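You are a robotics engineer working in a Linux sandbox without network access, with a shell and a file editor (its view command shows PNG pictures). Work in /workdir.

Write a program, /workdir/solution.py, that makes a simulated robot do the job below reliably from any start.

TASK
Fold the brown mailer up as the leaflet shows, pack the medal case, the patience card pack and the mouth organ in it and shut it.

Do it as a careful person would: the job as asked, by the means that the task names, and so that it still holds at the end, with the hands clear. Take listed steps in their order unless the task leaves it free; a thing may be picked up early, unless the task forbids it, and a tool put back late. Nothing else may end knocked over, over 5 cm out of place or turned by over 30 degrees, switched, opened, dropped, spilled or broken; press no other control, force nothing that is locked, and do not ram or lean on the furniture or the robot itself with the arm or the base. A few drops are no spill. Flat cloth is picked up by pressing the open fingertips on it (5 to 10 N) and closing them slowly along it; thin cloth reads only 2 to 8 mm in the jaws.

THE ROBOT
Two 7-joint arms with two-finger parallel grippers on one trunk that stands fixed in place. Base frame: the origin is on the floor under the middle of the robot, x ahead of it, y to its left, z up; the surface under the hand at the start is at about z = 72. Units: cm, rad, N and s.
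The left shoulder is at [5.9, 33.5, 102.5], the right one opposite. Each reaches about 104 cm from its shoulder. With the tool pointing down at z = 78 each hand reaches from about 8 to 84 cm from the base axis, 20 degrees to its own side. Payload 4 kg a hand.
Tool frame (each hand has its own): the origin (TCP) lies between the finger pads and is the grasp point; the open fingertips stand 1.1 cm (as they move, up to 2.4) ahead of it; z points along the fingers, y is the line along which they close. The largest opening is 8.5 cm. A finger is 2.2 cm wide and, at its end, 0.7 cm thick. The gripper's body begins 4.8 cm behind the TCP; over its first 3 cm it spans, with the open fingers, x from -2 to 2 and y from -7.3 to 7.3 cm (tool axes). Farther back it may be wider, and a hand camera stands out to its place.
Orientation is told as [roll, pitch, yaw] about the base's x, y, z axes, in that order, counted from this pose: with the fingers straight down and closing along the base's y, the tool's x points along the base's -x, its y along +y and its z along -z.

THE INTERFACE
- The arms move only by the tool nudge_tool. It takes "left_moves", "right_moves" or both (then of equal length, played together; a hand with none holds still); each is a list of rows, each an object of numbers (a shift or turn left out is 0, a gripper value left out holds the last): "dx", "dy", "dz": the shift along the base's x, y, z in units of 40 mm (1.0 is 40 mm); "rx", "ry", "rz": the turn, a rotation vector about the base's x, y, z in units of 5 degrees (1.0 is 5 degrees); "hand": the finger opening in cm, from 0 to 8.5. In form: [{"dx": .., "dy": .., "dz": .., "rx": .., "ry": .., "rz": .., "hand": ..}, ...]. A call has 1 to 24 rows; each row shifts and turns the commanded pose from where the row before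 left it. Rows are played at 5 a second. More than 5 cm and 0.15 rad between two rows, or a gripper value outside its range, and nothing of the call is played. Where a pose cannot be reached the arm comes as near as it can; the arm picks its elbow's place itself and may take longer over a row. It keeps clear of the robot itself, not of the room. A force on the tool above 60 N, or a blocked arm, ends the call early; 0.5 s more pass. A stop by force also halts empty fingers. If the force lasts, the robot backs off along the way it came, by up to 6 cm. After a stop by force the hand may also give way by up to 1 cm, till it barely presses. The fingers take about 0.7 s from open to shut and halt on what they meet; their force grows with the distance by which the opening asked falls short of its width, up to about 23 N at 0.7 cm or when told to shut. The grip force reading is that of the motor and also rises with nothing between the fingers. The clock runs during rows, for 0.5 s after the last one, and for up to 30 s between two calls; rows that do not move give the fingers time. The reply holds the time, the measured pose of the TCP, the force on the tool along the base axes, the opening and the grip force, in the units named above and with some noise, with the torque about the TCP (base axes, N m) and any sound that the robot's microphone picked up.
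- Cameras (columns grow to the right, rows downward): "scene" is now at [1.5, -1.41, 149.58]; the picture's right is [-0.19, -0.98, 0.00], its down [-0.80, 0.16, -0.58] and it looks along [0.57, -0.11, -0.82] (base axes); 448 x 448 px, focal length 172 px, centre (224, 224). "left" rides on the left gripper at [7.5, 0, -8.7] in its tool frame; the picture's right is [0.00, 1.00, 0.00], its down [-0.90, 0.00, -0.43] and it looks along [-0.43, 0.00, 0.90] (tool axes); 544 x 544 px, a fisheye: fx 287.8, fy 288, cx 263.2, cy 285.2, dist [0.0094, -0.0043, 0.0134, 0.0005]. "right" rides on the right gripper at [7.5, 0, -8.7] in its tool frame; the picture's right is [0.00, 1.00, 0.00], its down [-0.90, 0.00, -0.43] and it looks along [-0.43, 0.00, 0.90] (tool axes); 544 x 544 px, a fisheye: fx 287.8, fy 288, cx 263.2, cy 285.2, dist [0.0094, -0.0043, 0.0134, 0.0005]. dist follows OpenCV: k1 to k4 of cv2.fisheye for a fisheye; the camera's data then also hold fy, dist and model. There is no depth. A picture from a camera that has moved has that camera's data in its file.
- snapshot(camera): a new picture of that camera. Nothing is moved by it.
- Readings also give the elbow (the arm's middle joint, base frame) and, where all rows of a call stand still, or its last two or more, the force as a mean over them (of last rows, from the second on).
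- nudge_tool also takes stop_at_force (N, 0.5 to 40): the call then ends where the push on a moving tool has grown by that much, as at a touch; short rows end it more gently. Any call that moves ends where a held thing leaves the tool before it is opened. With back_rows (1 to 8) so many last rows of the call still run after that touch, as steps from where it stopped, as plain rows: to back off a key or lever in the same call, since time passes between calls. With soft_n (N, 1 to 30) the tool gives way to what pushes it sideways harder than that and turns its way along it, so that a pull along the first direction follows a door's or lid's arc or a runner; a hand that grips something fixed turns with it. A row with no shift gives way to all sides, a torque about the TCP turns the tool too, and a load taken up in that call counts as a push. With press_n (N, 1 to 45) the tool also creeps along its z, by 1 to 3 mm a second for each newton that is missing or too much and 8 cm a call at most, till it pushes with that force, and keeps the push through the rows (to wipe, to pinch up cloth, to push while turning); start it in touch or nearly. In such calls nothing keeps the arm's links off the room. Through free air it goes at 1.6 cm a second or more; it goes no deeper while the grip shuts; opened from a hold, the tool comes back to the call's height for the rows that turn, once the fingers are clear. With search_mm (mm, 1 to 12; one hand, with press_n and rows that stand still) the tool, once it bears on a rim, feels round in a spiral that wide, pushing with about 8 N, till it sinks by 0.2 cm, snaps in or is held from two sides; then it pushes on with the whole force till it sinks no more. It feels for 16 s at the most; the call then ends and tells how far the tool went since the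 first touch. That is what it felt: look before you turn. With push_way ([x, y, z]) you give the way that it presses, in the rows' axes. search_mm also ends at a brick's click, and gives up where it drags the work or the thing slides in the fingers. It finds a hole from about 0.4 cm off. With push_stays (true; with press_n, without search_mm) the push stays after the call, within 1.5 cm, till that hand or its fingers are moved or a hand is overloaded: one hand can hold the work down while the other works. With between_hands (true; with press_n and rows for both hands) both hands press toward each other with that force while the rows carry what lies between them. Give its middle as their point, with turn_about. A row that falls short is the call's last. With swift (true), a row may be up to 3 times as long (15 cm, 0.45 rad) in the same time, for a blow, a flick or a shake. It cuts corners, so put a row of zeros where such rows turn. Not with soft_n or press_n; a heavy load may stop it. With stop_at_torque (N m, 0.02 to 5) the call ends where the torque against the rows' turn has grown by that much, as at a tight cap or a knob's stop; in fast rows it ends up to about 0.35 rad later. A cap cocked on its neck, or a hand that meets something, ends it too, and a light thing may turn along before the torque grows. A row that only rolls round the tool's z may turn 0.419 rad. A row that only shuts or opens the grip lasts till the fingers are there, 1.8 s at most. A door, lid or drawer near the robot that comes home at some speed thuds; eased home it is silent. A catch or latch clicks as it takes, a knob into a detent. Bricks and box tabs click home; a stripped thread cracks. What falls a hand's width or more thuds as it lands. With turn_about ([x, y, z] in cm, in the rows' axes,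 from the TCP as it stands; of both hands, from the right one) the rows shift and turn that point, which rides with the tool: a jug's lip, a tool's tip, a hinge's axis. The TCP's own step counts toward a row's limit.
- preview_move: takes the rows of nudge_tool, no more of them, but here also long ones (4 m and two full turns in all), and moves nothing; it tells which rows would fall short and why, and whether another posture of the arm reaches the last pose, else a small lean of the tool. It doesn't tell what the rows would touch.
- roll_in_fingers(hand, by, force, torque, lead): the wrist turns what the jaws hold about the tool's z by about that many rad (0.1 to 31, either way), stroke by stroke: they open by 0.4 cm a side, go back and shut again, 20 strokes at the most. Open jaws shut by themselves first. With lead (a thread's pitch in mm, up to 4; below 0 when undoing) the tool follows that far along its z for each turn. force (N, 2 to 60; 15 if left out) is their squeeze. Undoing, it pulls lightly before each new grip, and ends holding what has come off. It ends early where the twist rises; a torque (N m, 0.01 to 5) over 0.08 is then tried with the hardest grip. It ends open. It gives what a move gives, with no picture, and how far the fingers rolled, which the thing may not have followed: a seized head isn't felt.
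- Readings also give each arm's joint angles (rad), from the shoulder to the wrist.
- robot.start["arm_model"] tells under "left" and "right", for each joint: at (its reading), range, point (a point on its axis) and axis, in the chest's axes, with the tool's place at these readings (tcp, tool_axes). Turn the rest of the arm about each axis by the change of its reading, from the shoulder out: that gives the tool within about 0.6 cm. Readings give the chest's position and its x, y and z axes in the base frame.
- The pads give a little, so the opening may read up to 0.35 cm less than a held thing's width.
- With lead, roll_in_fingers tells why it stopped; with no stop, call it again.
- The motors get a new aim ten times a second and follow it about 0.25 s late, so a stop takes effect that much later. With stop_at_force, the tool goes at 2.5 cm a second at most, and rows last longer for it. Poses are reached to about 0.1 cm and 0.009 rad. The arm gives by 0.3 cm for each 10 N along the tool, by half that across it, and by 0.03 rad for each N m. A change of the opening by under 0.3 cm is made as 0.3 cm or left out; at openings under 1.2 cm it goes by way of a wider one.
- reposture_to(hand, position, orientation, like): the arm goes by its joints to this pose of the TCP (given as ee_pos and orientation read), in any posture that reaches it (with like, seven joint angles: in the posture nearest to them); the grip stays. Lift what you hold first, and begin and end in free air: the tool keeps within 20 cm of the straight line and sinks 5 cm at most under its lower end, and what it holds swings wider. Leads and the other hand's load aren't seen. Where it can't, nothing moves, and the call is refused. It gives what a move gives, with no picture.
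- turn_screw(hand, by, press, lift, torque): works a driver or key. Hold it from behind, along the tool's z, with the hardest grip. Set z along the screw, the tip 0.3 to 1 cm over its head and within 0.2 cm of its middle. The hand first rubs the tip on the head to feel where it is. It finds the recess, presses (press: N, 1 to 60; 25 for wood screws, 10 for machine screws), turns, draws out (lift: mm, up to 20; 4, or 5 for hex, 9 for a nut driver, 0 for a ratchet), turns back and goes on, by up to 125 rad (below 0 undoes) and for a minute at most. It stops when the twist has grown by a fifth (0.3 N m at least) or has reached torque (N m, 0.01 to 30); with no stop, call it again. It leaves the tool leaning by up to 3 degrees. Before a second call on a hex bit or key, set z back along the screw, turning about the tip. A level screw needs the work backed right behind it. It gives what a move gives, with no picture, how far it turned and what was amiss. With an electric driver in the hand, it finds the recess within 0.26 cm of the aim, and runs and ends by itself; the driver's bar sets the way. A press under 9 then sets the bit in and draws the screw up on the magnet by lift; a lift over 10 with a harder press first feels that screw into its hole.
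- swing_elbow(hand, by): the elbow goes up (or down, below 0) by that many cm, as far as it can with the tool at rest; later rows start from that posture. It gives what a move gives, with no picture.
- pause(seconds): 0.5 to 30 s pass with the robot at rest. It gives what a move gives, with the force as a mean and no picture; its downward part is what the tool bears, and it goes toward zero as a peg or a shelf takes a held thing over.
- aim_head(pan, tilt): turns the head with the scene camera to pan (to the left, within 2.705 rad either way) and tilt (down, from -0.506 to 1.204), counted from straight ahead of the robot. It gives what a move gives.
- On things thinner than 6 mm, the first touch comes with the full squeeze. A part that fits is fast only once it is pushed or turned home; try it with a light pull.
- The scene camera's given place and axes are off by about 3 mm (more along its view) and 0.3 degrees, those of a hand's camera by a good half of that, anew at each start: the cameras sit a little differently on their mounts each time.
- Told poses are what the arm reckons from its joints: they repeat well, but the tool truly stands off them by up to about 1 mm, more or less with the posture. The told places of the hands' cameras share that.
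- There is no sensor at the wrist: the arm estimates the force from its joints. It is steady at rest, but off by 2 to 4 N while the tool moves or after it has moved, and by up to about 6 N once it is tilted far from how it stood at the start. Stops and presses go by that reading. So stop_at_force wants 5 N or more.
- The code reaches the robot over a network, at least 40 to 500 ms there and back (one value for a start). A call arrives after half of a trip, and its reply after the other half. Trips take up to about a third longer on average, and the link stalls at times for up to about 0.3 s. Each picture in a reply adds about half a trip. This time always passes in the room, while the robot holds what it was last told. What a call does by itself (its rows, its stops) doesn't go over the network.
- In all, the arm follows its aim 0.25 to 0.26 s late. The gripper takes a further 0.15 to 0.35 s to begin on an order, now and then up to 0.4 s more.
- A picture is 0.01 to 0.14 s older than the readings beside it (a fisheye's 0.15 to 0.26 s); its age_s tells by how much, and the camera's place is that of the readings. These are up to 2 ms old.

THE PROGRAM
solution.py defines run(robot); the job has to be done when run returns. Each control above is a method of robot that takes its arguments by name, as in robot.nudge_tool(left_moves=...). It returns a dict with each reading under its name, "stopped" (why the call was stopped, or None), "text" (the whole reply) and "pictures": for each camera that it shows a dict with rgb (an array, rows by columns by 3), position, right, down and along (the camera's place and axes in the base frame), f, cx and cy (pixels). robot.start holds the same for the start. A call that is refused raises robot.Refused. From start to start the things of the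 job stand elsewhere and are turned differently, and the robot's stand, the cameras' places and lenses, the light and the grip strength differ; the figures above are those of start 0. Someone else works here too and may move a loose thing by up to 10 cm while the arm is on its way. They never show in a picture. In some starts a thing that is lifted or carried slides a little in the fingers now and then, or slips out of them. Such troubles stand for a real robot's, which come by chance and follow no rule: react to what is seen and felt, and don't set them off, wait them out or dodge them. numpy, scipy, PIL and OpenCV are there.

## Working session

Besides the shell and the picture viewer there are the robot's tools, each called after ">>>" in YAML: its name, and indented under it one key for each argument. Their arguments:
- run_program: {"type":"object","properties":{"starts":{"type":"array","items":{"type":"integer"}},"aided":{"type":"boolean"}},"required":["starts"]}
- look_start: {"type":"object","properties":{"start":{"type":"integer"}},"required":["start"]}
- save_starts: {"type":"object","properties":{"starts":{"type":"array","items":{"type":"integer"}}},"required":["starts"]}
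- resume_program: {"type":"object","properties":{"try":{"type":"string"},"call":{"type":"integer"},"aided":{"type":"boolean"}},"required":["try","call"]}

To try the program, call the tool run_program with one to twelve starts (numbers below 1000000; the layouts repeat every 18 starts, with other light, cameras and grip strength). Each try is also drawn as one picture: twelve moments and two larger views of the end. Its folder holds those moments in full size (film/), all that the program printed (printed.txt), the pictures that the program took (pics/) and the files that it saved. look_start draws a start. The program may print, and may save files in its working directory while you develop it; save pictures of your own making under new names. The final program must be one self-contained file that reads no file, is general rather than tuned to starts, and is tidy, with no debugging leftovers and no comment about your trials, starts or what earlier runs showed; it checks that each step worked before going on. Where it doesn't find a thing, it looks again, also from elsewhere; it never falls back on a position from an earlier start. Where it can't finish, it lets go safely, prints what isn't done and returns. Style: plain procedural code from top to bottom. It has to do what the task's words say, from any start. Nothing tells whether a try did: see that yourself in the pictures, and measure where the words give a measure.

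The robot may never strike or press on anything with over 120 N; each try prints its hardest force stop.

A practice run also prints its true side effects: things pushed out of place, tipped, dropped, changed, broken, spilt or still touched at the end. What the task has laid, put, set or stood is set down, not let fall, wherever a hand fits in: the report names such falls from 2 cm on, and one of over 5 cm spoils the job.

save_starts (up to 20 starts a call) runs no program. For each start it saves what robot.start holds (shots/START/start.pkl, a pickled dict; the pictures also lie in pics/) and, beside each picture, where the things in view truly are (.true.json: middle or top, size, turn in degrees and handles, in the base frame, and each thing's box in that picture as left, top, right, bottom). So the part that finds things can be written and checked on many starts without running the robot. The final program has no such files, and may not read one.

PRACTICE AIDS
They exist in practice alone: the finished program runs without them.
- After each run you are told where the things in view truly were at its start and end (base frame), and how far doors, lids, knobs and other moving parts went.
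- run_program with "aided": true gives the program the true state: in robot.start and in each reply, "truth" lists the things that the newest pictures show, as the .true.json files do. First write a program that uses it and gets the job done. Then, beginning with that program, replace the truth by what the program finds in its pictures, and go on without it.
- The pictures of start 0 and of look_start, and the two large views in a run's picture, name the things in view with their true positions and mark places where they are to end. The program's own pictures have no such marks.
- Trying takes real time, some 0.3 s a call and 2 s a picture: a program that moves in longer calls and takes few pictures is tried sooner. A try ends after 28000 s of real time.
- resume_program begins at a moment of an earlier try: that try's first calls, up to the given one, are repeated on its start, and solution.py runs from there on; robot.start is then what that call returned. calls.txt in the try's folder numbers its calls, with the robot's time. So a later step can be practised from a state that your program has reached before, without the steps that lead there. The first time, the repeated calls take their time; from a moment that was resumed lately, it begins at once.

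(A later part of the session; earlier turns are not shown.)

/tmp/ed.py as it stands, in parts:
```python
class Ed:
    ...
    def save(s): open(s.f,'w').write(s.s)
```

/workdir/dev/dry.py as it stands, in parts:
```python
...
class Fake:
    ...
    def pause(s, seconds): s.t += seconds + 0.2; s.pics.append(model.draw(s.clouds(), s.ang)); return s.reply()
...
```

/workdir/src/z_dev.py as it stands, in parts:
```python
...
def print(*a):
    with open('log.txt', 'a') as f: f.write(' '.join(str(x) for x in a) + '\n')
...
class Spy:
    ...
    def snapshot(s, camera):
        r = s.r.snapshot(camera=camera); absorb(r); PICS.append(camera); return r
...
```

View /tmp/in_065.png

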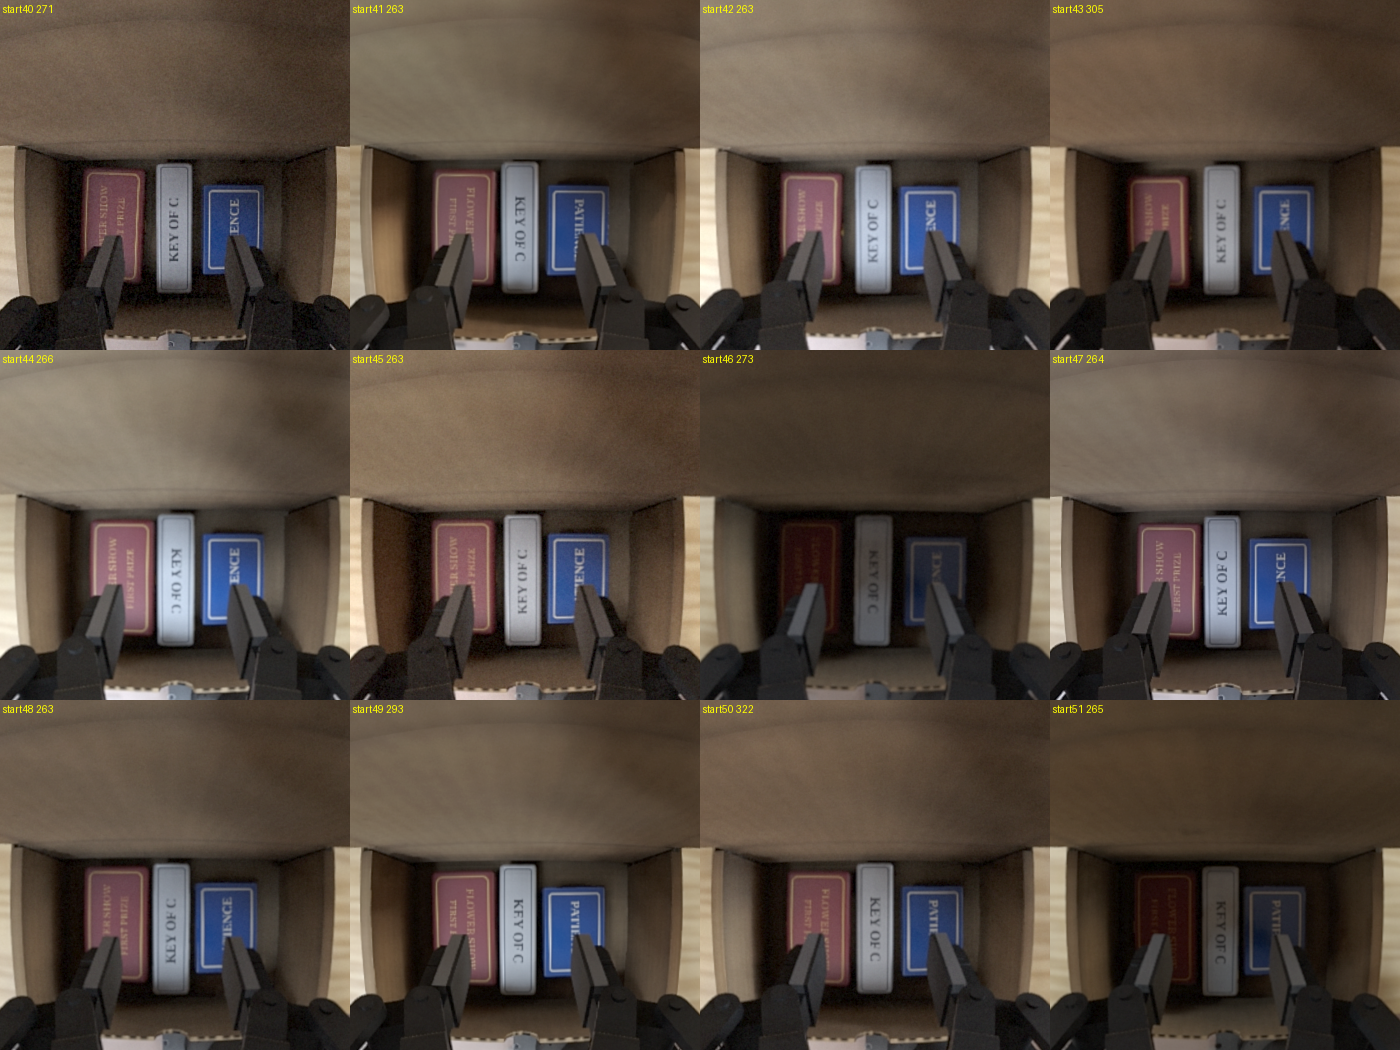

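View /tmp/end_065.png

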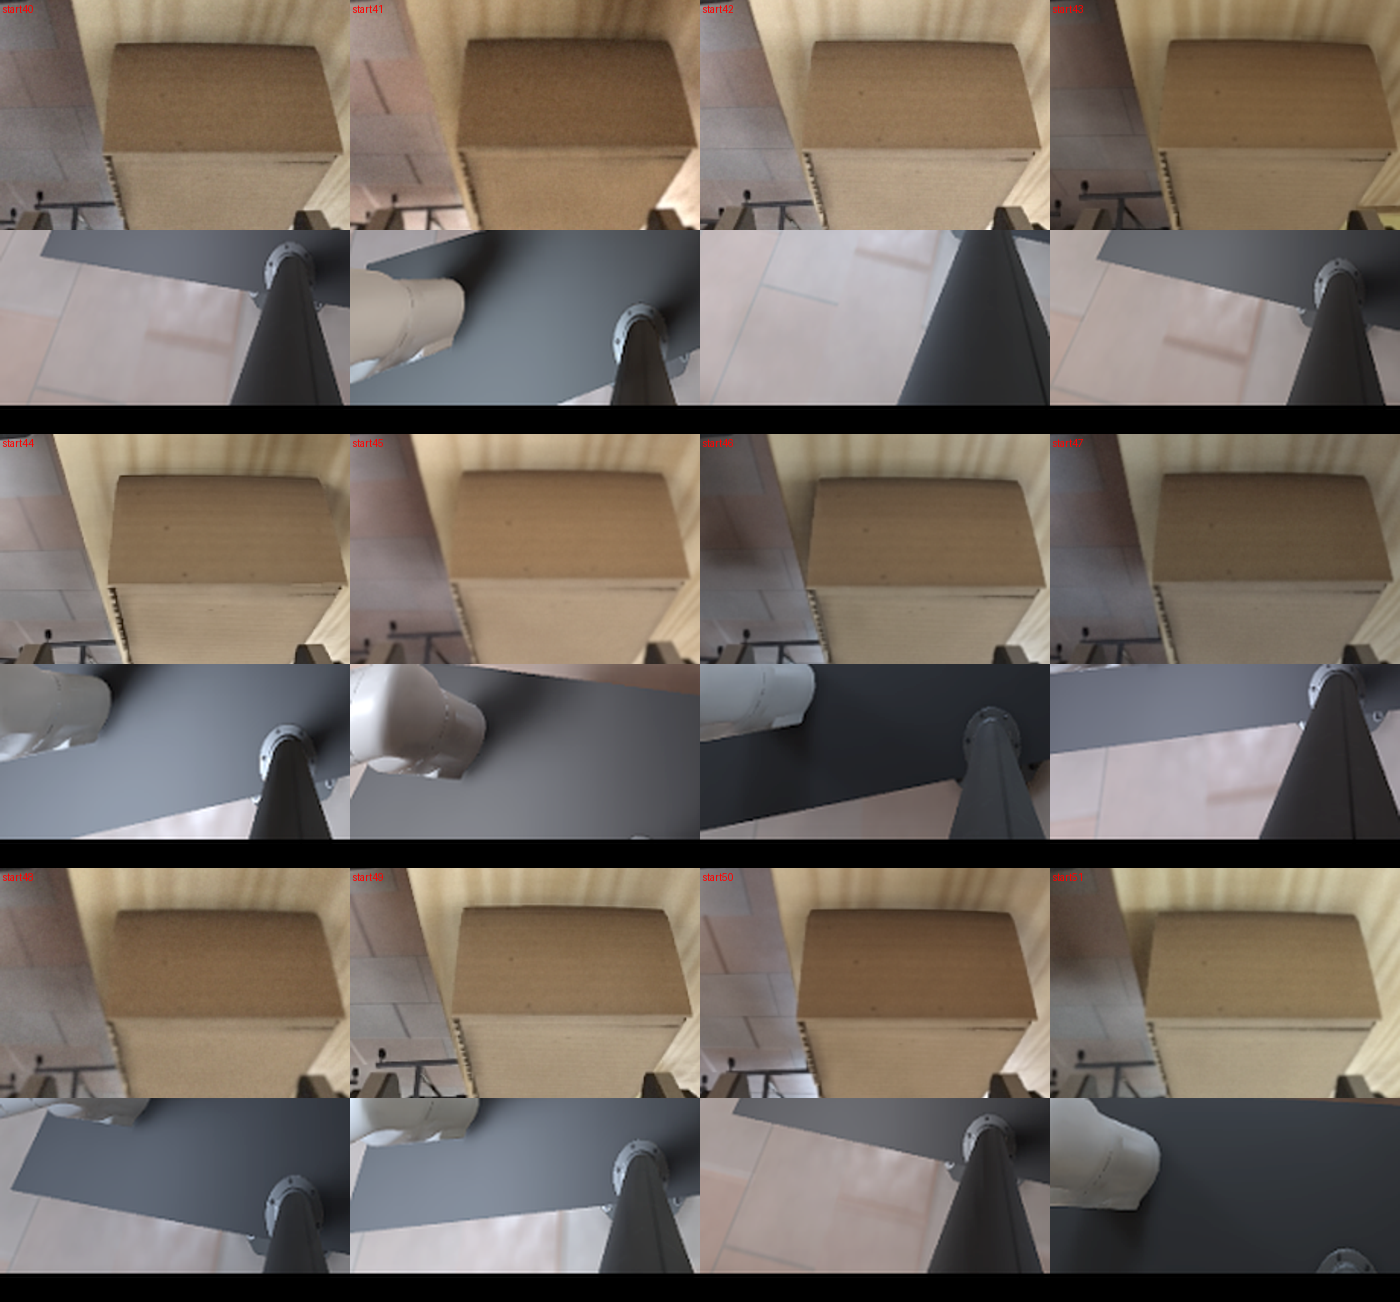

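```bash
cd /workdir; cp solution.py dev/final_065.py; cat > solution.py <<'E'
def run(robot):
    for i in range(5):
        r = robot.snapshot(camera='scene')
        r2 = robot.snapshot(camera='left')
        print(round(r['time']), {t['name'][13:]: t['now'] for t in r['truth'] + r2['truth'] if 'now' in t and ('lid' in t['name'] or 'flap' in t['name'] or 'back wall' in t['name'])})
        robot.pause(seconds=30)
E
python3 - <<'E'
import glob,json
from PIL import Image,ImageDraw
for s,lo,hi in ((49,195,235),(50,0,400)):
    fs=sorted(glob.glob(f'/workdir/runs/065_start{s}/pics/*.json'))
    print(s,' '.join(f.split('/')[-1][:5] for f in fs))
E
cat runs/065_start49/printed.txt runs/065_start50/printed.txt; grep -n "reposture" runs/065_start50/calls.txt runs/065_start49/calls.txt | cut -c5-70
```

```text
49 000_l 000_r 000_s 007_l 008_r 012_l 013_r 025_l 026_r 040_l 041_r 050_l 051_r 064_l 065_r 076_l 077_r 086_l 087_r 098_l 099_r 107_l 108_r 117_l 118_r 133_l 134_r 144_l 145_r 151_l 152_r 168_l 169_r 179_l 180_r 186_r 189_r 208_l 209_r 215_r 218_r 225_l 226_r 229_l 230_r 237_l 238_r 243_r 246_r 252_l 253_r 256_l 257_r 265_l 266_r 270_r 273_r 280_l 281_r 284_l 285_r 292_l 293_r 297_l 298_r 307_l 308_r 315_l 316_r 326_l 327_r 335_l 336_r 346_l 347_r
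50 000_l 000_r 000_s 007_l 008_r 012_l 013_r 022_l 023_r 034_l 035_r 049_l 050_r 066_l 067_r 080_l 081_r 090_l 091_r 103_l 104_r 112_l 113_r 125_l 126_r 137_l 138_r 146_l 147_r 157_l 158_r 166_l 167_r 176_l 177_r 192_l 193_r 202_l 203_r 210_l 211_r 226_l 227_r 236_l 237_r 244_r 247_r 253_l 254_r 258_l 259_r 266_l 267_r 271_r 274_r 281_l 282_r 285_l 286_r 294_l 295_r 299_r 302_r 308_l 309_r 313_l 314_r 321_l 322_r 326_l 327_r 336_l 337_r 343_l 344_r 355_l 356_r 363_l 364_r 374_l 375_r
Try 1 failed: the medal case has slipped from the fingers.
The mailer is folded, packed and shut.
Try 1 failed: the mailer has moved.
The mailer is folded, packed and shut.
/065_start50/calls.txt:1:1 7.1 s reposture_to
/065_start50/calls.txt:2:2 16.3 s reposture_to
/065_start50/calls.txt:14:14 49.6 s reposture_to
/065_start50/calls.txt:23:23 69.9 s reposture_to
/065_start50/calls.txt:42:42 126.8 s reposture_to
/065_start50/calls.txt:45:45 133.4 s reposture_to
/065_start50/calls.txt:48:48 136.3 s reposture_to
/065_start50/calls.txt:55:55 147.4 s reposture_to
/065_start50/calls.txt:59:59 158.8 s reposture_to
/065_start50/calls.txt:67:67 179.0 s reposture_to
/065_start50/calls.txt:164:164 390.3 s reposture_to
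/065_start50/calls.txt:195:195 444.8 s reposture_to
/065_start50/calls.txt:205:205 462.9 s reposture_to
/065_start50/calls.txt:319:319 666.7 s reposture_to
/065_start49/calls.txt:1:1 7.1 s reposture_to
/065_start49/calls.txt:2:2 16.6 s reposture_to
/065_start49/calls.txt:15:15 72.8 s reposture_to
/065_start49/calls.txt:112:112 306.7 s reposture_to
/065_start49/calls.txt:143:143 363.4 s reposture_to
/065_start49/calls.txt:153:153 381.6 s reposture_to
/065_start49/calls.txt:167:167 406.0 s reposture_to
/065_start49/calls.txt:170:170 408.8 s reposture_to
/065_start49/calls.txt:173:173 411.6 s reposture_to
/065_start49/calls.txt:180:180 422.7 s reposture_to
/065_start49/calls.txt:294:294 617.3 s reposture_to
```

>>> resume_program:
  try: "065_start51"
  call: 280
  aided: true

```text
start 51: the program crashed; ended at 580 s after 2 calls; force stops 0; side effects: none; picture: runs/066_start51/film.png
truly, at the start (base frame, cm): brown mailer middle [60.6, 25.7, 72.1], turned -106.0 degrees; medal case middle [55.4, -21.7, 74.0], turned 125.0 degrees; brown mailer inside top [61.0, 25.6, 72.3], turned -106.0 degrees; patience card pack middle [63.3, -15.9, 74.0], turned 111.0 degrees; mouth organ middle [71.7, -11.4, 74.1], turned 127.0 degrees; brown mailer front wall middle [51.5, 28.3, 72.1], turned to 0.0 degrees (shut 90.0, open 0.0); brown mailer left front ear middle [54.8, 40.0, 72.1], turned to -0.0 degrees (shut 90.0, open 0.0); yellow job board middle [63.6, -16.3, 72.6], turned 121.0 degrees; brown mailer right front ear middle [48.3, 16.6, 72.1], turned to -0.0 degrees (shut 90.0, open 0.0); brown mailer left outer wall middle [64.3, 38.7, 72.1], turned to -0.0 degrees (shut 90.0, open 0.0); brown mailer left wall top middle [65.4, 42.6,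 72.1], turned to 0.0 degrees (shut 90.0, open 0.0); brown mailer right outer wall middle [57.0, 12.7, 72.1], turned to -0.0 degrees (shut 90.0, open 0.0); brown mailer back wall middle [69.8, 23.2, 72.1], turned to -0.0 degrees (shut 90.0, open 0.0); brown mailer right inner wall middle [54.9, 5.1, 72.1], turned to 0.0 degrees (shut 90.0, open 0.0); brown mailer left inner wall middle [66.4, 46.4, 72.1], turned to 0.0 degrees (shut 90.0, open 0.0); brown mailer left back ear middle [73.0, 34.9, 72.1], turned to 0.0 degrees (shut 90.0, open 0.0)
truly, at the end (base frame, cm): brown mailer left wall top middle [48.4, 29.7, 79.5], turned to 89.0 degrees (shut 90.0, open 0.0); brown mailer left outer wall middle [48.4, 30.1, 75.8], turned to 89.6 degrees (shut 90.0, open 0.0); brown mailer left lid wing middle [48.5, 28.8, 76.7], turned to 93.0 degrees (shut 90.0, open 0.0); brown mailer lid middle [48.5, 20.2, 79.4], turned to 89.6 degrees (shut 90.0, open 0.0); brown mailer front wall middle [42.5, 20.2, 75.8], turned to 89.3 degrees (shut 90.0, open 0.0); brown mailer back wall middle [54.3, 20.2, 75.8], turned to 91.0 degrees (shut 90.0, open 0.0); brown mailer right wall top middle [48.5, 10.7, 79.5], turned to 88.3 degrees (shut 90.0, open 0.0); brown mailer right inner wall middle [48.5, 11.1, 75.9], turned to 91.1 degrees (shut 90.0, open 0.0); brown mailer right outer wall middle [48.5, 10.4, 75.8], turned to 89.6 degrees (shut 90.0, open 0.0); yellow job board middle [63.6, -16.3, 72.6], turned 121.0 degrees
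truly, parts that move: brown mailer front wall turns from 90 (shut) to 0 (open) degrees: 0 at the start, 0 to 153.3 on the way, 89.3 at the end; brown mailer left front ear turns from 90 (shut) to 0 (open) degrees: -0 at the start, -51.5 to 146.8 on the way, 89.5 at the end; brown mailer right front ear turns from 90 (shut) to 0 (open) degrees: -0 at the start, -51.5 to 149.7 on the way, 89.5 at the end; brown mailer left outer wall turns from 90 (shut) to 0 (open) degrees: -0 at the start, -0.1 to 90.1 on the way, 89.6 at the end; brown mailer left wall top turns from 90 (shut) to 0 (open) degrees: 0 at the start, 0 to 99.1 on the way, 89 at the end; brown mailer right outer wall turns from 90 (shut) to 0 (open) degrees: -0 at the start, -0 to 90.3 on the way, 89.6 at the end; brown mailer back wall turns from 90 (shut) to 0 (open) degrees: -0 at the start, -0 to 134.4 on the way, 91 at the end; brown mailer right inner wall turns from 90 (shut) to 0 (open) degrees: 0 at the start, 0 to 108.5 on the way, 91.1 at the end
Traceback (most recent call last):
  File "solution.py", line 5, in run
    print(round(r['time']), {t['name'][13:]: t['now'] for t in r['truth'] + r2['truth'] if 'now' in t and ('lid' in t['name'] or 'flap' in t['name'] or 'back wall' in t['name'])})
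                ~^^^^^^^^
KeyError: 'time'
```

```bash
cd /workdir; cat > solution.py <<'E'
def run(robot):
    for i in range(5):
        r = robot.snapshot(camera='scene')
        r2 = robot.snapshot(camera='left')
        print(30 * i, {t['name'][13:]: t['now'] for t in r.get('truth', []) + r2.get('truth', []) if 'now' in t and ('lid' in t['name'] or 'flap' in t['name'] or 'back wall' in t['name'])})
        robot.pause(seconds=30)
E
python3 - <<'E'
from PIL import Image,ImageDraw
fs=[(50,'022_left'),(50,'034_left'),(50,'049_left'),(50,'066_left'),(49,'186_right'),(49,'189_right'),(49,'215_right'),(49,'218_right')]
W=Image.new('RGB',(4*400,2*400))
for i,(s,f) in enumerate(fs):
    im=Image.open(f'/workdir/runs/065_start{s}/pics/{f}.png').convert('RGB').resize((400,400)); ImageDraw.Draw(im).text((3,3),f'{s} {f}',fill='yellow'); W.paste(im,(i%4*400,i//4*400))
W.save('/tmp/a.png')
E
sed -n 20,62p runs/065_start50/calls.txt | tr '\n' ';'; echo; sed -n 155,182p runs/065_start49/calls.txt | tr '\n' ';'
```

```text
20 63.0 s nudge_tool;21 64.0 s nudge_tool;22 66.9 s nudge_tool;23 69.9 s reposture_to;24 72.1 s nudge_tool;25 73.3 s pause;26 73.5 s snapshot;27 73.8 s snapshot;28 79.4 s nudge_tool;29 80.8 s nudge_tool;30 82.5 s nudge_tool;31 88.0 s nudge_tool;32 88.9 s nudge_tool;33 93.5 s pause;34 95.5 s nudge_tool;35 99.2 s nudge_tool;36 100.3 s pause;37 100.5 s snapshot;38 100.7 s snapshot;39 118.0 s nudge_tool;40 119.2 s nudge_tool;41 122.2 s nudge_tool;42 126.8 s reposture_to;43 127.6 s nudge_tool;44 129.2 s nudge_tool;45 133.4 s reposture_to;46 134.2 s nudge_tool;47 135.2 s nudge_tool;48 136.3 s reposture_to;49 138.5 s nudge_tool;50 139.6 s pause;51 139.7 s snapshot;52 140.0 s snapshot;53 144.6 s nudge_tool;54 146.3 s nudge_tool;55 147.4 s reposture_to;56 150.6 s nudge_tool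;57 153.1 s nudge_tool;58 155.3 s nudge_tool;59 158.8 s reposture_to;60 160.8 s nudge_tool;61 162.0 s pause;62 162.1 s snapshot;
155 386.4 s pause;156 386.6 s snapshot;157 389.5 s nudge_tool;158 390.7 s pause;159 390.8 s snapshot;160 392.5 s nudge_tool;161 394.4 s nudge_tool;162 396.3 s nudge_tool;163 397.8 s nudge_tool;164 401.3 s nudge_tool;165 402.7 s nudge_tool;166 404.2 s nudge_tool;167 406.0 s reposture_to;168 406.8 s nudge_tool;169 407.7 s nudge_tool;170 408.8 s reposture_to;171 409.7 s nudge_tool;172 410.5 s nudge_tool;173 411.6 s reposture_to;174 414.8 s nudge_tool;175 416.0 s pause;176 416.1 s snapshot;177 416.4 s snapshot;178 418.7 s nudge_tool;179 420.8 s nudge_tool;180 422.7 s reposture_to;181 426.3 s nudge_tool;182 427.4 s pause;
```

>>> resume_program:
  try: "065_start51"
  call: 280
  aided: true

```text
start 51: the program ran to its end; ended at 735 s after 15 calls; force stops 0; side effects: none; picture: runs/067_start51/film.png
truly, at the start (base frame, cm): brown mailer middle [60.6, 25.7, 72.1], turned -106.0 degrees; medal case middle [55.4, -21.7, 74.0], turned 125.0 degrees; brown mailer inside top [61.0, 25.6, 72.3], turned -106.0 degrees; patience card pack middle [63.3, -15.9, 74.0], turned 111.0 degrees; mouth organ middle [71.7, -11.4, 74.1], turned 127.0 degrees; brown mailer front wall middle [51.5, 28.3, 72.1], turned to 0.0 degrees (shut 90.0, open 0.0); brown mailer left front ear middle [54.8, 40.0, 72.1], turned to -0.0 degrees (shut 90.0, open 0.0); yellow job board middle [63.6, -16.3, 72.6], turned 121.0 degrees; brown mailer right front ear middle [48.3, 16.6, 72.1], turned to -0.0 degrees (shut 90.0, open 0.0); brown mailer left outer wall middle [64.3, 38.7, 72.1], turned to -0.0 degrees (shut 90.0, open 0.0);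 brown mailer left wall top middle [65.4, 42.6, 72.1], turned to 0.0 degrees (shut 90.0, open 0.0); brown mailer right outer wall middle [57.0, 12.7, 72.1], turned to -0.0 degrees (shut 90.0, open 0.0); brown mailer back wall middle [69.8, 23.2, 72.1], turned to -0.0 degrees (shut 90.0, open 0.0); brown mailer right inner wall middle [54.9, 5.1, 72.1], turned to 0.0 degrees (shut 90.0, open 0.0); brown mailer left inner wall middle [66.4, 46.4, 72.1], turned to 0.0 degrees (shut 90.0, open 0.0); brown mailer left back ear middle [73.0, 34.9, 72.1], turned to 0.0 degrees (shut 90.0, open 0.0)
truly, at the end (base frame, cm): brown mailer left wall top middle [48.4, 29.7, 79.5], turned to 89.0 degrees (shut 90.0, open 0.0); brown mailer left outer wall middle [48.4, 30.1, 75.8], turned to 89.6 degrees (shut 90.0, open 0.0); brown mailer left lid wing middle [48.5, 28.8, 76.7], turned to 93.0 degrees (shut 90.0, open 0.0); brown mailer lid middle [48.5, 20.2, 79.4], turned to 89.6 degrees (shut 90.0, open 0.0); brown mailer front wall middle [42.5, 20.2, 75.8], turned to 89.3 degrees (shut 90.0, open 0.0); brown mailer back wall middle [54.3, 20.2, 75.8], turned to 91.0 degrees (shut 90.0, open 0.0); brown mailer right wall top middle [48.5, 10.7, 79.5], turned to 88.3 degrees (shut 90.0, open 0.0); brown mailer right inner wall middle [48.5, 11.1, 75.9], turned to 91.1 degrees (shut 90.0, open 0.0); brown mailer right outer wall middle [48.5, 10.4, 75.8], turned to 89.6 degrees (shut 90.0, open 0.0); yellow job board middle [63.6, -16.3, 72.6], turned 121.0 degrees
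truly, parts that move: brown mailer front wall turns from 90 (shut) to 0 (open) degrees: 0 at the start, 0 to 89.3 on the way, 89.3 at the end; brown mailer left front ear turns from 90 (shut) to 0 (open) degrees: -0 at the start, -0 to -0 on the way, -0 at the end; brown mailer right front ear turns from 90 (shut) to 0 (open) degrees: -0 at the start, -0 to -0 on the way, -0 at the end; brown mailer left outer wall turns from 90 (shut) to 0 (open) degrees: -0 at the start, -0 to 89.6 on the way, 89.6 at the end; brown mailer left wall top turns from 90 (shut) to 0 (open) degrees: 0 at the start, 0 to 89 on the way, 89 at the end; brown mailer right outer wall turns from 90 (shut) to 0 (open) degrees: -0 at the start, -0 to 89.6 on the way, 89.6 at the end; brown mailer back wall turns from 90 (shut) to 0 (open) degrees: -0 at the start, -0 to 91 on the way, 91 at the end; brown mailer right inner wall turns from 90 (shut) to 0 (open) degrees: 0 at the start, 0 to 91.1 on the way, 91.1 at the end
0 {'left lid wing': 93.0, 'lid': 89.6, 'back wall': 91.0}
30 {'left lid wing': 93.0, 'lid': 89.6, 'back wall': 91.0}
60 {'left lid wing': 93.0, 'lid': 89.6, 'back wall': 91.0}
90 {'left lid wing': 93.0, 'lid': 89.6, 'back wall': 91.0}
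120 {'left lid wing': 93.0, 'lid': 89.6, 'back wall': 91.0}
```

View /tmp/a.png

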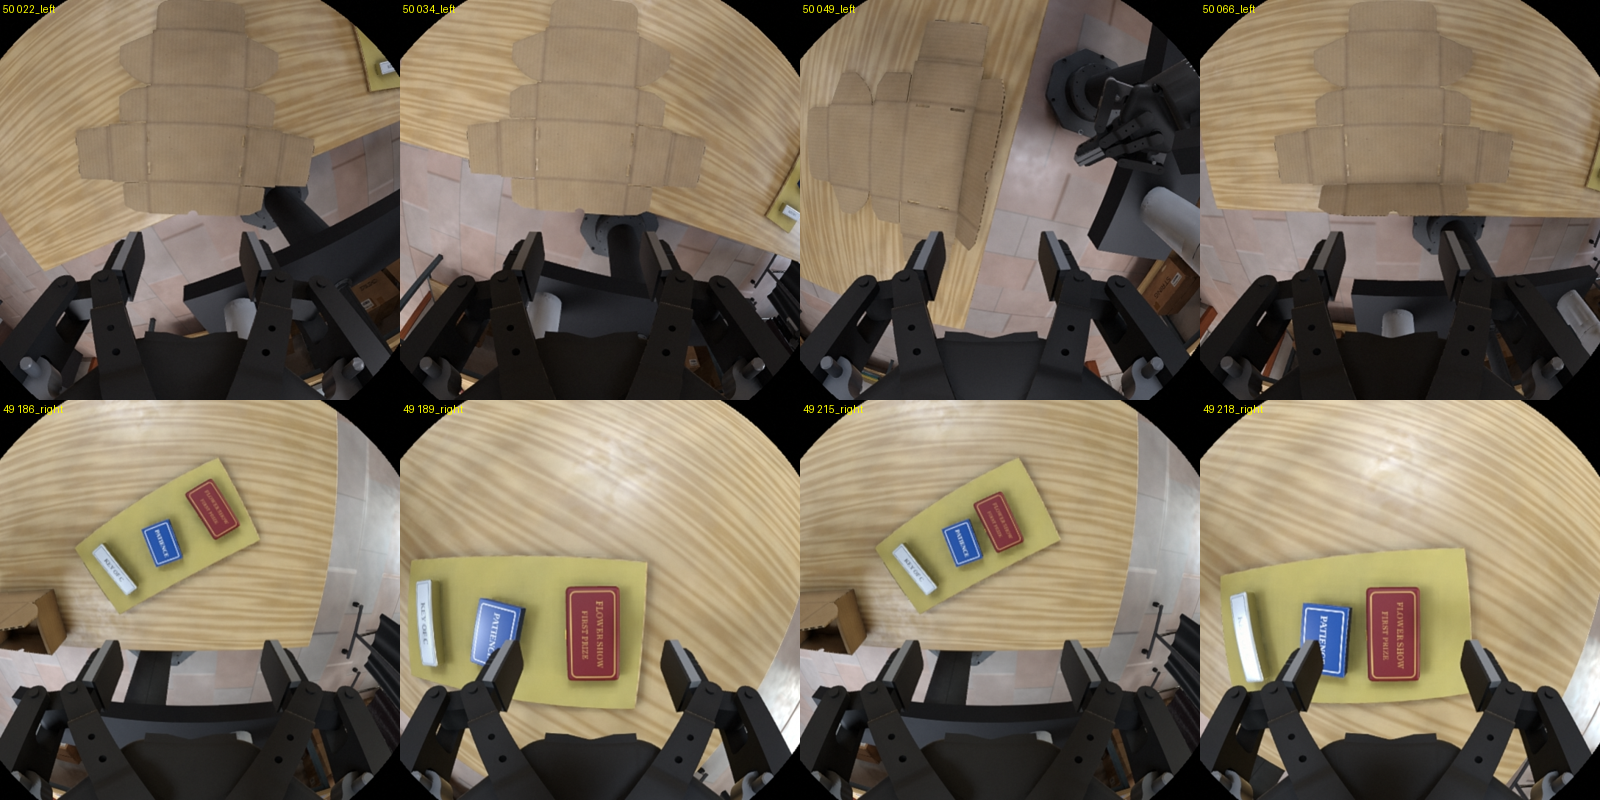

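```bash
cd /workdir; cp dev/final_065.py solution.py; cat src/[a-f]_*.py | cmp - solution.py && echo same
```

```text
same
```

>>> run_program:
  starts: [52,53,54,55,56,57,1004,20005,300010,4013,50020,777777]
  aided: false

```text
start 52: the program ran to its end; ended at 598 s after 287 calls; force stops 0; side effects: none; picture: runs/068_start52/film.png
truly, at the start (base frame, cm): brown mailer middle [62.6, 30.6, 72.1], turned -43.0 degrees; medal case middle [74.5, -9.0, 74.0], turned -104.0 degrees; brown mailer inside top [62.9, 30.8, 72.3], turned -43.0 degrees; patience card pack middle [64.9, -6.8, 74.0], turned -118.0 degrees; mouth organ middle [56.0, -3.4, 74.1], turned -102.0 degrees; brown mailer left wall top middle [49.9, 42.6, 72.1], turned to 0.0 degrees (shut 90.0, open 0.0); brown mailer left outer wall middle [52.8, 39.8, 72.1], turned to -0.0 degrees (shut 90.0, open 0.0); brown mailer left inner wall middle [47.0, 45.3, 72.1], turned to 0.0 degrees (shut 90.0, open 0.0); brown mailer left front ear middle [47.3, 32.1, 72.1], turned to -0.0 degrees (shut 90.0, open 0.0); brown mailer left back ear middle [60.2, 45.7, 72.1], turned to 0.0 degrees (shut 90.0, open 0.0); brown mailer front wall middle [56.0, 23.6, 72.1], turned to 0.0 degrees (shut 90.0, open 0.0); brown mailer back wall middle [69.2, 37.5, 72.1], turned to -0.0 degrees (shut 90.0, open 0.0); brown mailer left lid wing middle [67.3, 52.2, 72.1], turned to 0.0 degrees (shut 90.0, open 0.0); brown mailer lid middle [75.6, 44.3, 72.1], turned to -0.0 degrees (shut 90.0, open 0.0); brown mailer right front ear middle [64.9, 15.4, 72.1], turned to -0.0 degrees (shut 90.0, open 0.0); brown mailer right outer wall middle [72.4, 21.3, 72.1], turned to -0.0 degrees (shut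 90.0, open 0.0)
truly, at the end (base frame, cm): brown mailer left wall top middle [49.2, 29.3, 79.5], turned to 87.8 degrees (shut 90.0, open 0.0); brown mailer left outer wall middle [49.2, 29.7, 75.8], turned to 89.6 degrees (shut 90.0, open 0.0); brown mailer lid middle [49.2, 19.8, 79.2], turned to 91.3 degrees (shut 90.0, open 0.0); brown mailer front wall middle [43.3, 19.8, 75.8], turned to 89.3 degrees (shut 90.0, open 0.0); brown mailer right wall top middle [49.3, 10.3, 79.5], turned to 85.6 degrees (shut 90.0, open 0.0); brown mailer right inner wall middle [49.3, 10.7, 75.9], turned to 93.9 degrees (shut 90.0, open 0.0); brown mailer right outer wall middle [49.3, 10.0, 75.8], turned to 89.6 degrees (shut 90.0, open 0.0); yellow job board middle [65.1, -6.3, 72.6], turned -108.0 degrees
truly, parts that move: brown mailer left wall top turns from 90 (shut) to 0 (open) degrees: 0 at the start, 0 to 98.2 on the way, 87.8 at the end; brown mailer left outer wall turns from 90 (shut) to 0 (open) degrees: -0 at the start, -0.1 to 90 on the way, 89.6 at the end; brown mailer left inner wall turns from 90 (shut) to 0 (open) degrees: 0 at the start, 0 to 106.9 on the way, 91.6 at the end; brown mailer left front ear turns from 90 (shut) to 0 (open) degrees: -0 at the start, -64.6 to 146.8 on the way, 89.5 at the end; brown mailer left back ear turns from 90 (shut) to 0 (open) degrees: 0 at the start, -0.3 to 143.6 on the way, 89.5 at the end; brown mailer front wall turns from 90 (shut) to 0 (open) degrees: 0 at the start, 0 to 157.2 on the way, 89.3 at the end; brown mailer back wall turns from 90 (shut) to 0 (open) degrees: -0 at the start, -0 to 134.3 on the way, 91 at the end; brown mailer left lid wing turns from 90 (shut) to 0 (open) degrees: 0 at the start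, -0.2 to 164.6 on the way, 95 at the end
The mailer is folded, packed and shut.

start 53: the program ran to its end; ended at 599 s after 279 calls; force stops 0; side effects: none; picture: runs/068_start53/film.png
truly, at the start (base frame, cm): brown mailer middle [57.9, 20.6, 72.1], turned -71.0 degrees; medal case middle [74.9, -20.5, 74.0], turned -98.0 degrees; brown mailer inside top [58.3, 20.7, 72.3], turned -71.0 degrees; patience card pack middle [65.1, -19.4, 74.0], turned -112.0 degrees; mouth organ middle [55.9, -17.0, 74.1], turned -96.0 degrees; yellow job board middle [65.2, -18.9, 72.6], turned -102.0 degrees; brown mailer front wall middle [48.9, 17.5, 72.1], turned to 0.0 degrees (shut 90.0, open 0.0); brown mailer left front ear middle [45.1, 29.1, 72.1], turned to -0.0 degrees (shut 90.0, open 0.0); brown mailer left outer wall middle [53.6, 33.3, 72.1], turned to -0.0 degrees (shut 90.0, open 0.0); brown mailer right front ear middle [52.9, 6.0, 72.1], turned to -0.0 degrees (shut 90.0, open 0.0); brown mailer back wall middle [67.0, 23.6, 72.1], turned to -0.0 degrees (shut 90.0, open 0.0); brown mailer right outer wall middle [62.2, 7.8, 72.1], turned to -0.0 degrees (shut 90.0, open 0.0); brown mailer left wall top middle [52.4, 37.1, 72.1], turned to 0.0 degrees (shut 90.0, open 0.0); brown mailer right inner wall middle [64.8, 0.3, 72.1], turned to 0.0 degrees (shut 90.0, open 0.0); brown mailer left back ear middle [63.0, 35.1, 72.1], turned to 0.0 degrees (shut 90.0, open 0.0); brown mailer right wall top middle [63.5, 4.0, 72.1], turned to 0.0 degrees (shut 90.0, open 0.0)
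truly, at the end (base frame, cm): brown mailer left wall top middle [48.4, 29.5, 79.5], turned to 88.5 degrees (shut 90.0, open 0.0); brown mailer left outer wall middle [48.4, 29.9, 75.8], turned to 89.6 degrees (shut 90.0, open 0.0); brown mailer left lid wing middle [48.5, 28.5, 76.5], turned to 94.8 degrees (shut 90.0, open 0.0); brown mailer lid middle [48.3, 20.0, 79.2], turned to 91.2 degrees (shut 90.0, open 0.0); brown mailer front wall middle [42.4, 20.1, 75.8], turned to 89.3 degrees (shut 90.0, open 0.0); brown mailer right wall top middle [48.2, 10.5, 79.5], turned to 85.5 degrees (shut 90.0, open 0.0); brown mailer right inner wall middle [48.2, 10.9, 75.9], turned to 94.0 degrees (shut 90.0, open 0.0); brown mailer right outer wall middle [48.2, 10.2, 75.8], turned to 89.6 degrees (shut 90.0, open 0.0); yellow job board middle [65.2, -18.9, 72.6], turned -102.0 degrees
truly, parts that move: brown mailer front wall turns from 90 (shut) to 0 (open) degrees: 0 at the start, 0 to 158.1 on the way, 89.3 at the end; brown mailer left front ear turns from 90 (shut) to 0 (open) degrees: -0 at the start, -67.4 to 146.1 on the way, 89.5 at the end; brown mailer left outer wall turns from 90 (shut) to 0 (open) degrees: -0 at the start, -0.1 to 90 on the way, 89.6 at the end; brown mailer right front ear turns from 90 (shut) to 0 (open) degrees: -0 at the start, -67.4 to 146.7 on the way, 89.5 at the end; brown mailer back wall turns from 90 (shut) to 0 (open) degrees: -0 at the start, -0 to 134.4 on the way, 91 at the end; brown mailer right outer wall turns from 90 (shut) to 0 (open) degrees: -0 at the start, -0 to 90 on the way, 89.6 at the end; brown mailer left wall top turns from 90 (shut) to 0 (open) degrees: 0 at the start, 0 to 98.7 on the way, 88.5 at the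 end; brown mailer right inner wall turns from 90 (shut) to 0 (open) degrees: 0 at the start, 0 to 109.8 on the way, 94 at the end
The mailer is folded, packed and shut.

start 54: the program ran to its end; ended at 555 s after 280 calls; force stops 0; side effects: none; picture: runs/068_start54/film.png
truly, at the start (base frame, cm): brown mailer middle [55.8, 19.7, 72.1], turned -115.0 degrees; medal case middle [66.9, -11.5, 74.0], turned -7.0 degrees; brown mailer inside top [56.1, 19.5, 72.3], turned -115.0 degrees; patience card pack middle [65.9, -21.3, 74.0], turned -21.0 degrees; mouth organ middle [63.6, -30.5, 74.1], turned -5.0 degrees; brown mailer right front ear middle [42.1, 12.7, 72.1], turned to -0.0 degrees (shut 90.0, open 0.0); brown mailer right outer wall middle [50.0, 7.5, 72.1], turned to -0.0 degrees (shut 90.0, open 0.0); brown mailer right wall top middle [48.3, 3.9, 72.1], turned to 0.0 degrees (shut 90.0, open 0.0); brown mailer front wall middle [47.1, 23.8, 72.1], turned to 0.0 degrees (shut 90.0, open 0.0); yellow job board middle [65.4, -21.2, 72.6], turned -11.0 degrees; brown mailer right inner wall middle [46.6, 0.3, 72.1], turned to 0.0 degrees (shut 90.0, open 0.0); brown mailer right back ear middle [59.1, 4.7, 72.1], turned to 0.0 degrees (shut 90.0, open 0.0); brown mailer back wall middle [64.4, 15.6, 72.1], turned to -0.0 degrees (shut 90.0, open 0.0); brown mailer left front ear middle [52.4, 34.7, 72.1], turned to -0.0 degrees (shut 90.0, open 0.0); brown mailer left outer wall middle [61.5, 31.9, 72.1], turned to -0.0 degrees (shut 90.0, open 0.0); brown mailer right lid wing middle [68.0, 1.3, 72.1], turned to 0.0 degrees (shut 90.0, open 0.0)
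truly, at the end (base frame, cm): brown mailer left wall top middle [48.7, 29.9, 79.5], turned to 88.7 degrees (shut 90.0, open 0.0); brown mailer left outer wall middle [48.7, 30.2, 75.8], turned to 89.6 degrees (shut 90.0, open 0.0); brown mailer left lid wing middle [48.9, 28.9, 76.5], turned to 94.5 degrees (shut 90.0, open 0.0); brown mailer lid middle [48.9, 20.4, 79.3], turned to 90.9 degrees (shut 90.0, open 0.0); brown mailer front wall middle [42.9, 20.3, 75.8], turned to 89.3 degrees (shut 90.0, open 0.0); brown mailer back wall middle [54.7, 20.5, 75.8], turned to 91.0 degrees (shut 90.0, open 0.0); brown mailer right wall top middle [49.0, 10.9, 79.5], turned to 86.8 degrees (shut 90.0, open 0.0); brown mailer right inner wall middle [49.0, 11.2, 75.9], turned to 92.7 degrees (shut 90.0, open 0.0); brown mailer right outer wall middle [49.0, 10.5, 75.8], turned to 89.6 degrees (shut 90.0, open 0.0); yellow job board middle [65.4, -21.2, 72.6], turned -11.0 degrees
truly, parts that move: brown mailer right front ear turns from 90 (shut) to 0 (open) degrees: -0 at the start, -60.6 to 148.9 on the way, 89.5 at the end; brown mailer right outer wall turns from 90 (shut) to 0 (open) degrees: -0 at the start, -0 to 90 on the way, 89.6 at the end; brown mailer right wall top turns from 90 (shut) to 0 (open) degrees: 0 at the start, 0 to 98.6 on the way, 86.8 at the end; brown mailer front wall turns from 90 (shut) to 0 (open) degrees: 0 at the start, 0 to 155.9 on the way, 89.3 at the end; brown mailer right inner wall turns from 90 (shut) to 0 (open) degrees: 0 at the start, 0 to 110.3 on the way, 92.7 at the end; brown mailer right back ear turns from 90 (shut) to 0 (open) degrees: 0 at the start, -0.4 to 146.2 on the way, 89.5 at the end; brown mailer back wall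 turns from 90 (shut) to 0 (open) degrees: -0 at the start, -0 to 134.4 on the way, 91 at the end; brown mailer left front ear turns from 90 (shut) to 0 (open) degrees: -0 at the start, -60.6 to 144.3 on the way, 89.5 at the end
The mailer is folded, packed and shut.

start 55: the program ran to its end; ended at 668 s after 279 calls; force stops 0; side effects: none; picture: runs/068_start55/film.png
truly, at the start (base frame, cm): brown mailer middle [60.1, 22.2, 72.1], turned -80.0 degrees; medal case middle [70.7, -26.1, 74.0], turned -113.0 degrees; brown mailer inside top [60.5, 22.2, 72.3], turned -80.0 degrees; patience card pack middle [61.6, -22.4, 74.0], turned -127.0 degrees; mouth organ middle [53.4, -17.6, 74.1], turned -111.0 degrees; yellow job board middle [61.8, -22.0, 72.6], turned -117.0 degrees; brown mailer front wall middle [50.7, 20.5, 72.1], turned to 0.0 degrees (shut 90.0, open 0.0); brown mailer left front ear middle [48.7, 32.5, 72.1], turned to -0.0 degrees (shut 90.0, open 0.0); brown mailer left outer wall middle [57.7, 35.4, 72.1], turned to -0.0 degrees (shut 90.0, open 0.0); brown mailer right inner wall middle [63.8, 1.1, 72.1], turned to 0.0 degrees (shut 90.0, open 0.0); brown mailer right front ear middle [52.9, 8.6, 72.1], turned to -0.0 degrees (shut 90.0, open 0.0); brown mailer left wall top middle [57.0, 39.4, 72.1], turned to 0.0 degrees (shut 90.0, open 0.0); brown mailer right wall top middle [63.1, 4.9, 72.1], turned to 0.0 degrees (shut 90.0, open 0.0); brown mailer left inner wall middle [56.3, 43.2, 72.1], turned to 0.0 degrees (shut 90.0, open 0.0); brown mailer right outer wall middle [62.4, 8.9, 72.1], turned to -0.0 degrees (shut 90.0, open 0.0); brown mailer back wall middle [69.5, 23.8, 72.1], turned to -0.0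 degrees (shut 90.0, open 0.0)
truly, at the end (base frame, cm): brown mailer left wall top middle [48.5, 29.6, 79.5], turned to 88.4 degrees (shut 90.0, open 0.0); brown mailer left outer wall middle [48.5, 29.9, 75.8], turned to 89.6 degrees (shut 90.0, open 0.0); brown mailer left lid wing middle [48.7, 28.5, 76.5], turned to 95.5 degrees (shut 90.0, open 0.0); brown mailer lid middle [48.5, 20.1, 79.2], turned to 91.1 degrees (shut 90.0, open 0.0); brown mailer front wall middle [42.5, 20.1, 75.8], turned to 88.9 degrees (shut 90.0, open 0.0); brown mailer right wall top middle [48.3, 10.5, 79.5], turned to 82.7 degrees (shut 90.0, open 0.0); brown mailer right inner wall middle [48.3, 10.9, 75.9], turned to 96.7 degrees (shut 90.0, open 0.0); brown mailer right outer wall middle [48.3, 10.2, 75.8], turned to 89.6 degrees (shut 90.0, open 0.0); brown mailer right front ear middle [39.9, 9.6, 75.6], turned to -67.4 degrees (shut 90.0, open 0.0); yellow job board middle [61.8, -22.0, 72.6], turned -117.0 degrees
truly, parts that move: brown mailer front wall turns from 90 (shut) to 0 (open) degrees: 0 at the start, 0 to 158.1 on the way, 88.9 at the end; brown mailer left front ear turns from 90 (shut) to 0 (open) degrees: -0 at the start, -67.5 to 149.9 on the way, 89.5 at the end; brown mailer left outer wall turns from 90 (shut) to 0 (open) degrees: -0 at the start, -0.1 to 90 on the way, 89.6 at the end; brown mailer right inner wall turns from 90 (shut) to 0 (open) degrees: 0 at the start, 0 to 108.9 on the way, 96.7 at the end; brown mailer right front ear turns from 90 (shut) to 0 (open) degrees: -0 at the start, -68.7 to -0 on the way, -67.4 at the end; brown mailer left wall top turns from 90 (shut) to 0 (open) degrees: 0 at the start, 0 to 98.9 on the way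, 88.4 at the end; brown mailer right wall top turns from 90 (shut) to 0 (open) degrees: 0 at the start, 0 to 92 on the way, 82.7 at the end; brown mailer left inner wall turns from 90 (shut) to 0 (open) degrees: 0 at the start, 0 to 110.6 on the way, 91 at the end
The mailer is folded, packed and shut.

start 56: the program ran to its end; ended at 581 s after 279 calls; force stops 0; side effects: none; picture: runs/068_start56/film.png
truly, at the start (base frame, cm): brown mailer middle [56.1, 18.8, 72.1], turned -73.0 degrees; medal case middle [69.9, -18.7, 74.0], turned -53.0 degrees; brown mailer inside top [56.4, 18.9, 72.3], turned -73.0 degrees; patience card pack middle [62.2, -24.8, 74.0], turned -67.0 degrees; mouth organ middle [54.0, -29.6, 74.1], turned -51.0 degrees; brown mailer left outer wall middle [52.0, 31.7, 72.1], turned to -0.0 degrees (shut 90.0, open 0.0); brown mailer left back ear middle [61.4, 33.2, 72.1], turned to 0.0 degrees (shut 90.0, open 0.0); brown mailer back wall middle [65.2, 21.7, 72.1], turned to -0.0 degrees (shut 90.0, open 0.0); brown mailer left wall top middle [50.9, 35.5, 72.1], turned to 0.0 degrees (shut 90.0, open 0.0); brown mailer left front ear middle [43.5, 27.6, 72.1], turned to -0.0 degrees (shut 90.0, open 0.0); brown mailer front wall middle [47.0, 16.0, 72.1], turned to 0.0 degrees (shut 90.0, open 0.0); brown mailer left inner wall middle [49.7, 39.3, 72.1], turned to 0.0 degrees (shut 90.0, open 0.0); brown mailer left lid wing middle [70.7, 35.4, 72.1], turned to 0.0 degrees (shut 90.0, open 0.0); brown mailer lid middle [74.1, 24.5, 72.1], turned to -0.0 degrees (shut 90.0, open 0.0); yellow job board middle [61.9, -24.4, 72.6], turned -57.0 degrees; brown mailer right back ear middle [68.7, 10.0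, 72.1], turned to 0.0 degrees (shut 90.0, open 0.0)
truly, at the end (base frame, cm): brown mailer left wall top middle [49.1, 29.7, 79.5], turned to 87.3 degrees (shut 90.0, open 0.0); brown mailer left outer wall middle [49.1, 30.1, 75.8], turned to 89.6 degrees (shut 90.0, open 0.0); brown mailer left lid wing middle [49.2, 28.8, 76.6], turned to 93.3 degrees (shut 90.0, open 0.0); brown mailer lid middle [49.1, 20.2, 79.3], turned to 90.7 degrees (shut 90.0, open 0.0); brown mailer front wall middle [43.1, 20.2, 75.8], turned to 89.3 degrees (shut 90.0, open 0.0); brown mailer back wall middle [54.9, 20.2, 75.8], turned to 91.0 degrees (shut 90.0, open 0.0); brown mailer right wall top middle [49.1, 10.7, 79.5], turned to 86.6 degrees (shut 90.0, open 0.0); brown mailer right inner wall middle [49.1, 11.1, 75.9], turned to 92.8 degrees (shut 90.0, open 0.0); brown mailer right outer wall middle [49.1, 10.4, 75.8], turned to 89.6 degrees (shut 90.0, open 0.0); yellow job board middle [61.9, -24.4, 72.6], turned -57.0 degrees
truly, parts that move: brown mailer left outer wall turns from 90 (shut) to 0 (open) degrees: -0 at the start, -0.1 to 90 on the way, 89.6 at the end; brown mailer left back ear turns from 90 (shut) to 0 (open) degrees: 0 at the start, -0.5 to 143.5 on the way, 89.5 at the end; brown mailer back wall turns from 90 (shut) to 0 (open) degrees: -0 at the start, -0 to 134.5 on the way, 91 at the end; brown mailer left wall top turns from 90 (shut) to 0 (open) degrees: 0 at the start, 0 to 98.5 on the way, 87.3 at the end; brown mailer left front ear turns from 90 (shut) to 0 (open) degrees: -0 at the start, -57.5 to 148.9 on the way, 89.5 at the end; brown mailer front wall turns from 90 (shut) to 0 (open) degrees: 0 at the start, 0 to 155 on the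 way, 89.3 at the end; brown mailer left inner wall turns from 90 (shut) to 0 (open) degrees: 0 at the start, 0 to 108.1 on the way, 92.1 at the end; brown mailer left lid wing turns from 90 (shut) to 0 (open) degrees: 0 at the start, -0.2 to 159.9 on the way, 93.3 at the end
The mailer is folded, packed and shut.

start 57: the program ran to its end; ended at 577 s after 287 calls; force stops 0; side effects: none; picture: runs/068_start57/film.png
truly, at the start (base frame, cm): brown mailer middle [62.5, 30.2, 72.1], turned -104.0 degrees; medal case middle [65.9, -10.9, 74.0], turned 66.0 degrees; brown mailer inside top [62.9, 30.1, 72.3], turned -104.0 degrees; patience card pack middle [75.0, -14.7, 74.0], turned 52.0 degrees; mouth organ middle [83.2, -19.6, 74.1], turned 68.0 degrees; brown mailer front wall middle [53.3, 32.4, 72.1], turned to 0.0 degrees (shut 90.0, open 0.0); brown mailer right front ear middle [50.5, 20.6, 72.1], turned to -0.0 degrees (shut 90.0, open 0.0); brown mailer right outer wall middle [59.4, 17.0, 72.1], turned to -0.0 degrees (shut 90.0, open 0.0); brown mailer left front ear middle [56.2, 44.2, 72.1], turned to -0.0 degrees (shut 90.0, open 0.0); brown mailer right wall top middle [58.4, 13.2, 72.1], turned to 0.0 degrees (shut 90.0, open 0.0); brown mailer back wall middle [71.8, 27.9, 72.1], turned to -0.0 degrees (shut 90.0, open 0.0); brown mailer left outer wall middle [65.7, 43.3, 72.1], turned to -0.0 degrees (shut 90.0, open 0.0); brown mailer right back ear middle [68.9, 16.2, 72.1], turned to 0.0 degrees (shut 90.0, open 0.0); brown mailer right inner wall middle [57.5, 9.4, 72.1], turned to 0.0 degrees (shut 90.0, open 0.0); brown mailer left wall top middle [66.6, 47.2, 72.1], turned to 0.0 degrees (shut 90.0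, open 0.0); brown mailer left back ear middle [74.5, 39.8, 72.1], turned to 0.0 degrees (shut 90.0, open 0.0)
truly, at the end (base frame, cm): brown mailer left wall top middle [48.4, 29.4, 79.5], turned to 87.8 degrees (shut 90.0, open 0.0); brown mailer left outer wall middle [48.4, 29.7, 75.8], turned to 89.6 degrees (shut 90.0, open 0.0); brown mailer lid middle [48.6, 19.8, 79.2], turned to 91.3 degrees (shut 90.0, open 0.0); brown mailer front wall middle [42.7, 19.7, 75.8], turned to 89.3 degrees (shut 90.0, open 0.0); brown mailer right wall top middle [48.8, 10.3, 79.5], turned to 85.6 degrees (shut 90.0, open 0.0); brown mailer right inner wall middle [48.8, 10.7, 75.9], turned to 93.8 degrees (shut 90.0, open 0.0); brown mailer right outer wall middle [48.9, 10.0, 75.8], turned to 89.6 degrees (shut 90.0, open 0.0); yellow job board middle [74.8, -15.1, 72.6], turned 62.0 degrees
truly, parts that move: brown mailer front wall turns from 90 (shut) to 0 (open) degrees: 0 at the start, 0 to 155.3 on the way, 89.3 at the end; brown mailer right front ear turns from 90 (shut) to 0 (open) degrees: -0 at the start, -58.6 to 144.9 on the way, 89.5 at the end; brown mailer right outer wall turns from 90 (shut) to 0 (open) degrees: -0 at the start, -0 to 90 on the way, 89.6 at the end; brown mailer left front ear turns from 90 (shut) to 0 (open) degrees: -0 at the start, -58.6 to 145.5 on the way, 89.5 at the end; brown mailer right wall top turns from 90 (shut) to 0 (open) degrees: 0 at the start, 0 to 99 on the way, 85.6 at the end; brown mailer back wall turns from 90 (shut) to 0 (open) degrees: -0 at the start, -0 to 134.4 on the way, 91 at the end; brown mailer left outer wall turns from 90 (shut) to 0 (open) degrees: -0 at the start, -0.1 to 90 on the way, 89.6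 at the end; brown mailer right back ear turns from 90 (shut) to 0 (open) degrees: 0 at the start, -0.4 to 146.1 on the way, 89.5 at the end
The mailer is folded, packed and shut.

start 1004: the program ran to its end; ended at 592 s after 288 calls; force stops 0; side effects: none; picture: runs/068_start1004/film.png
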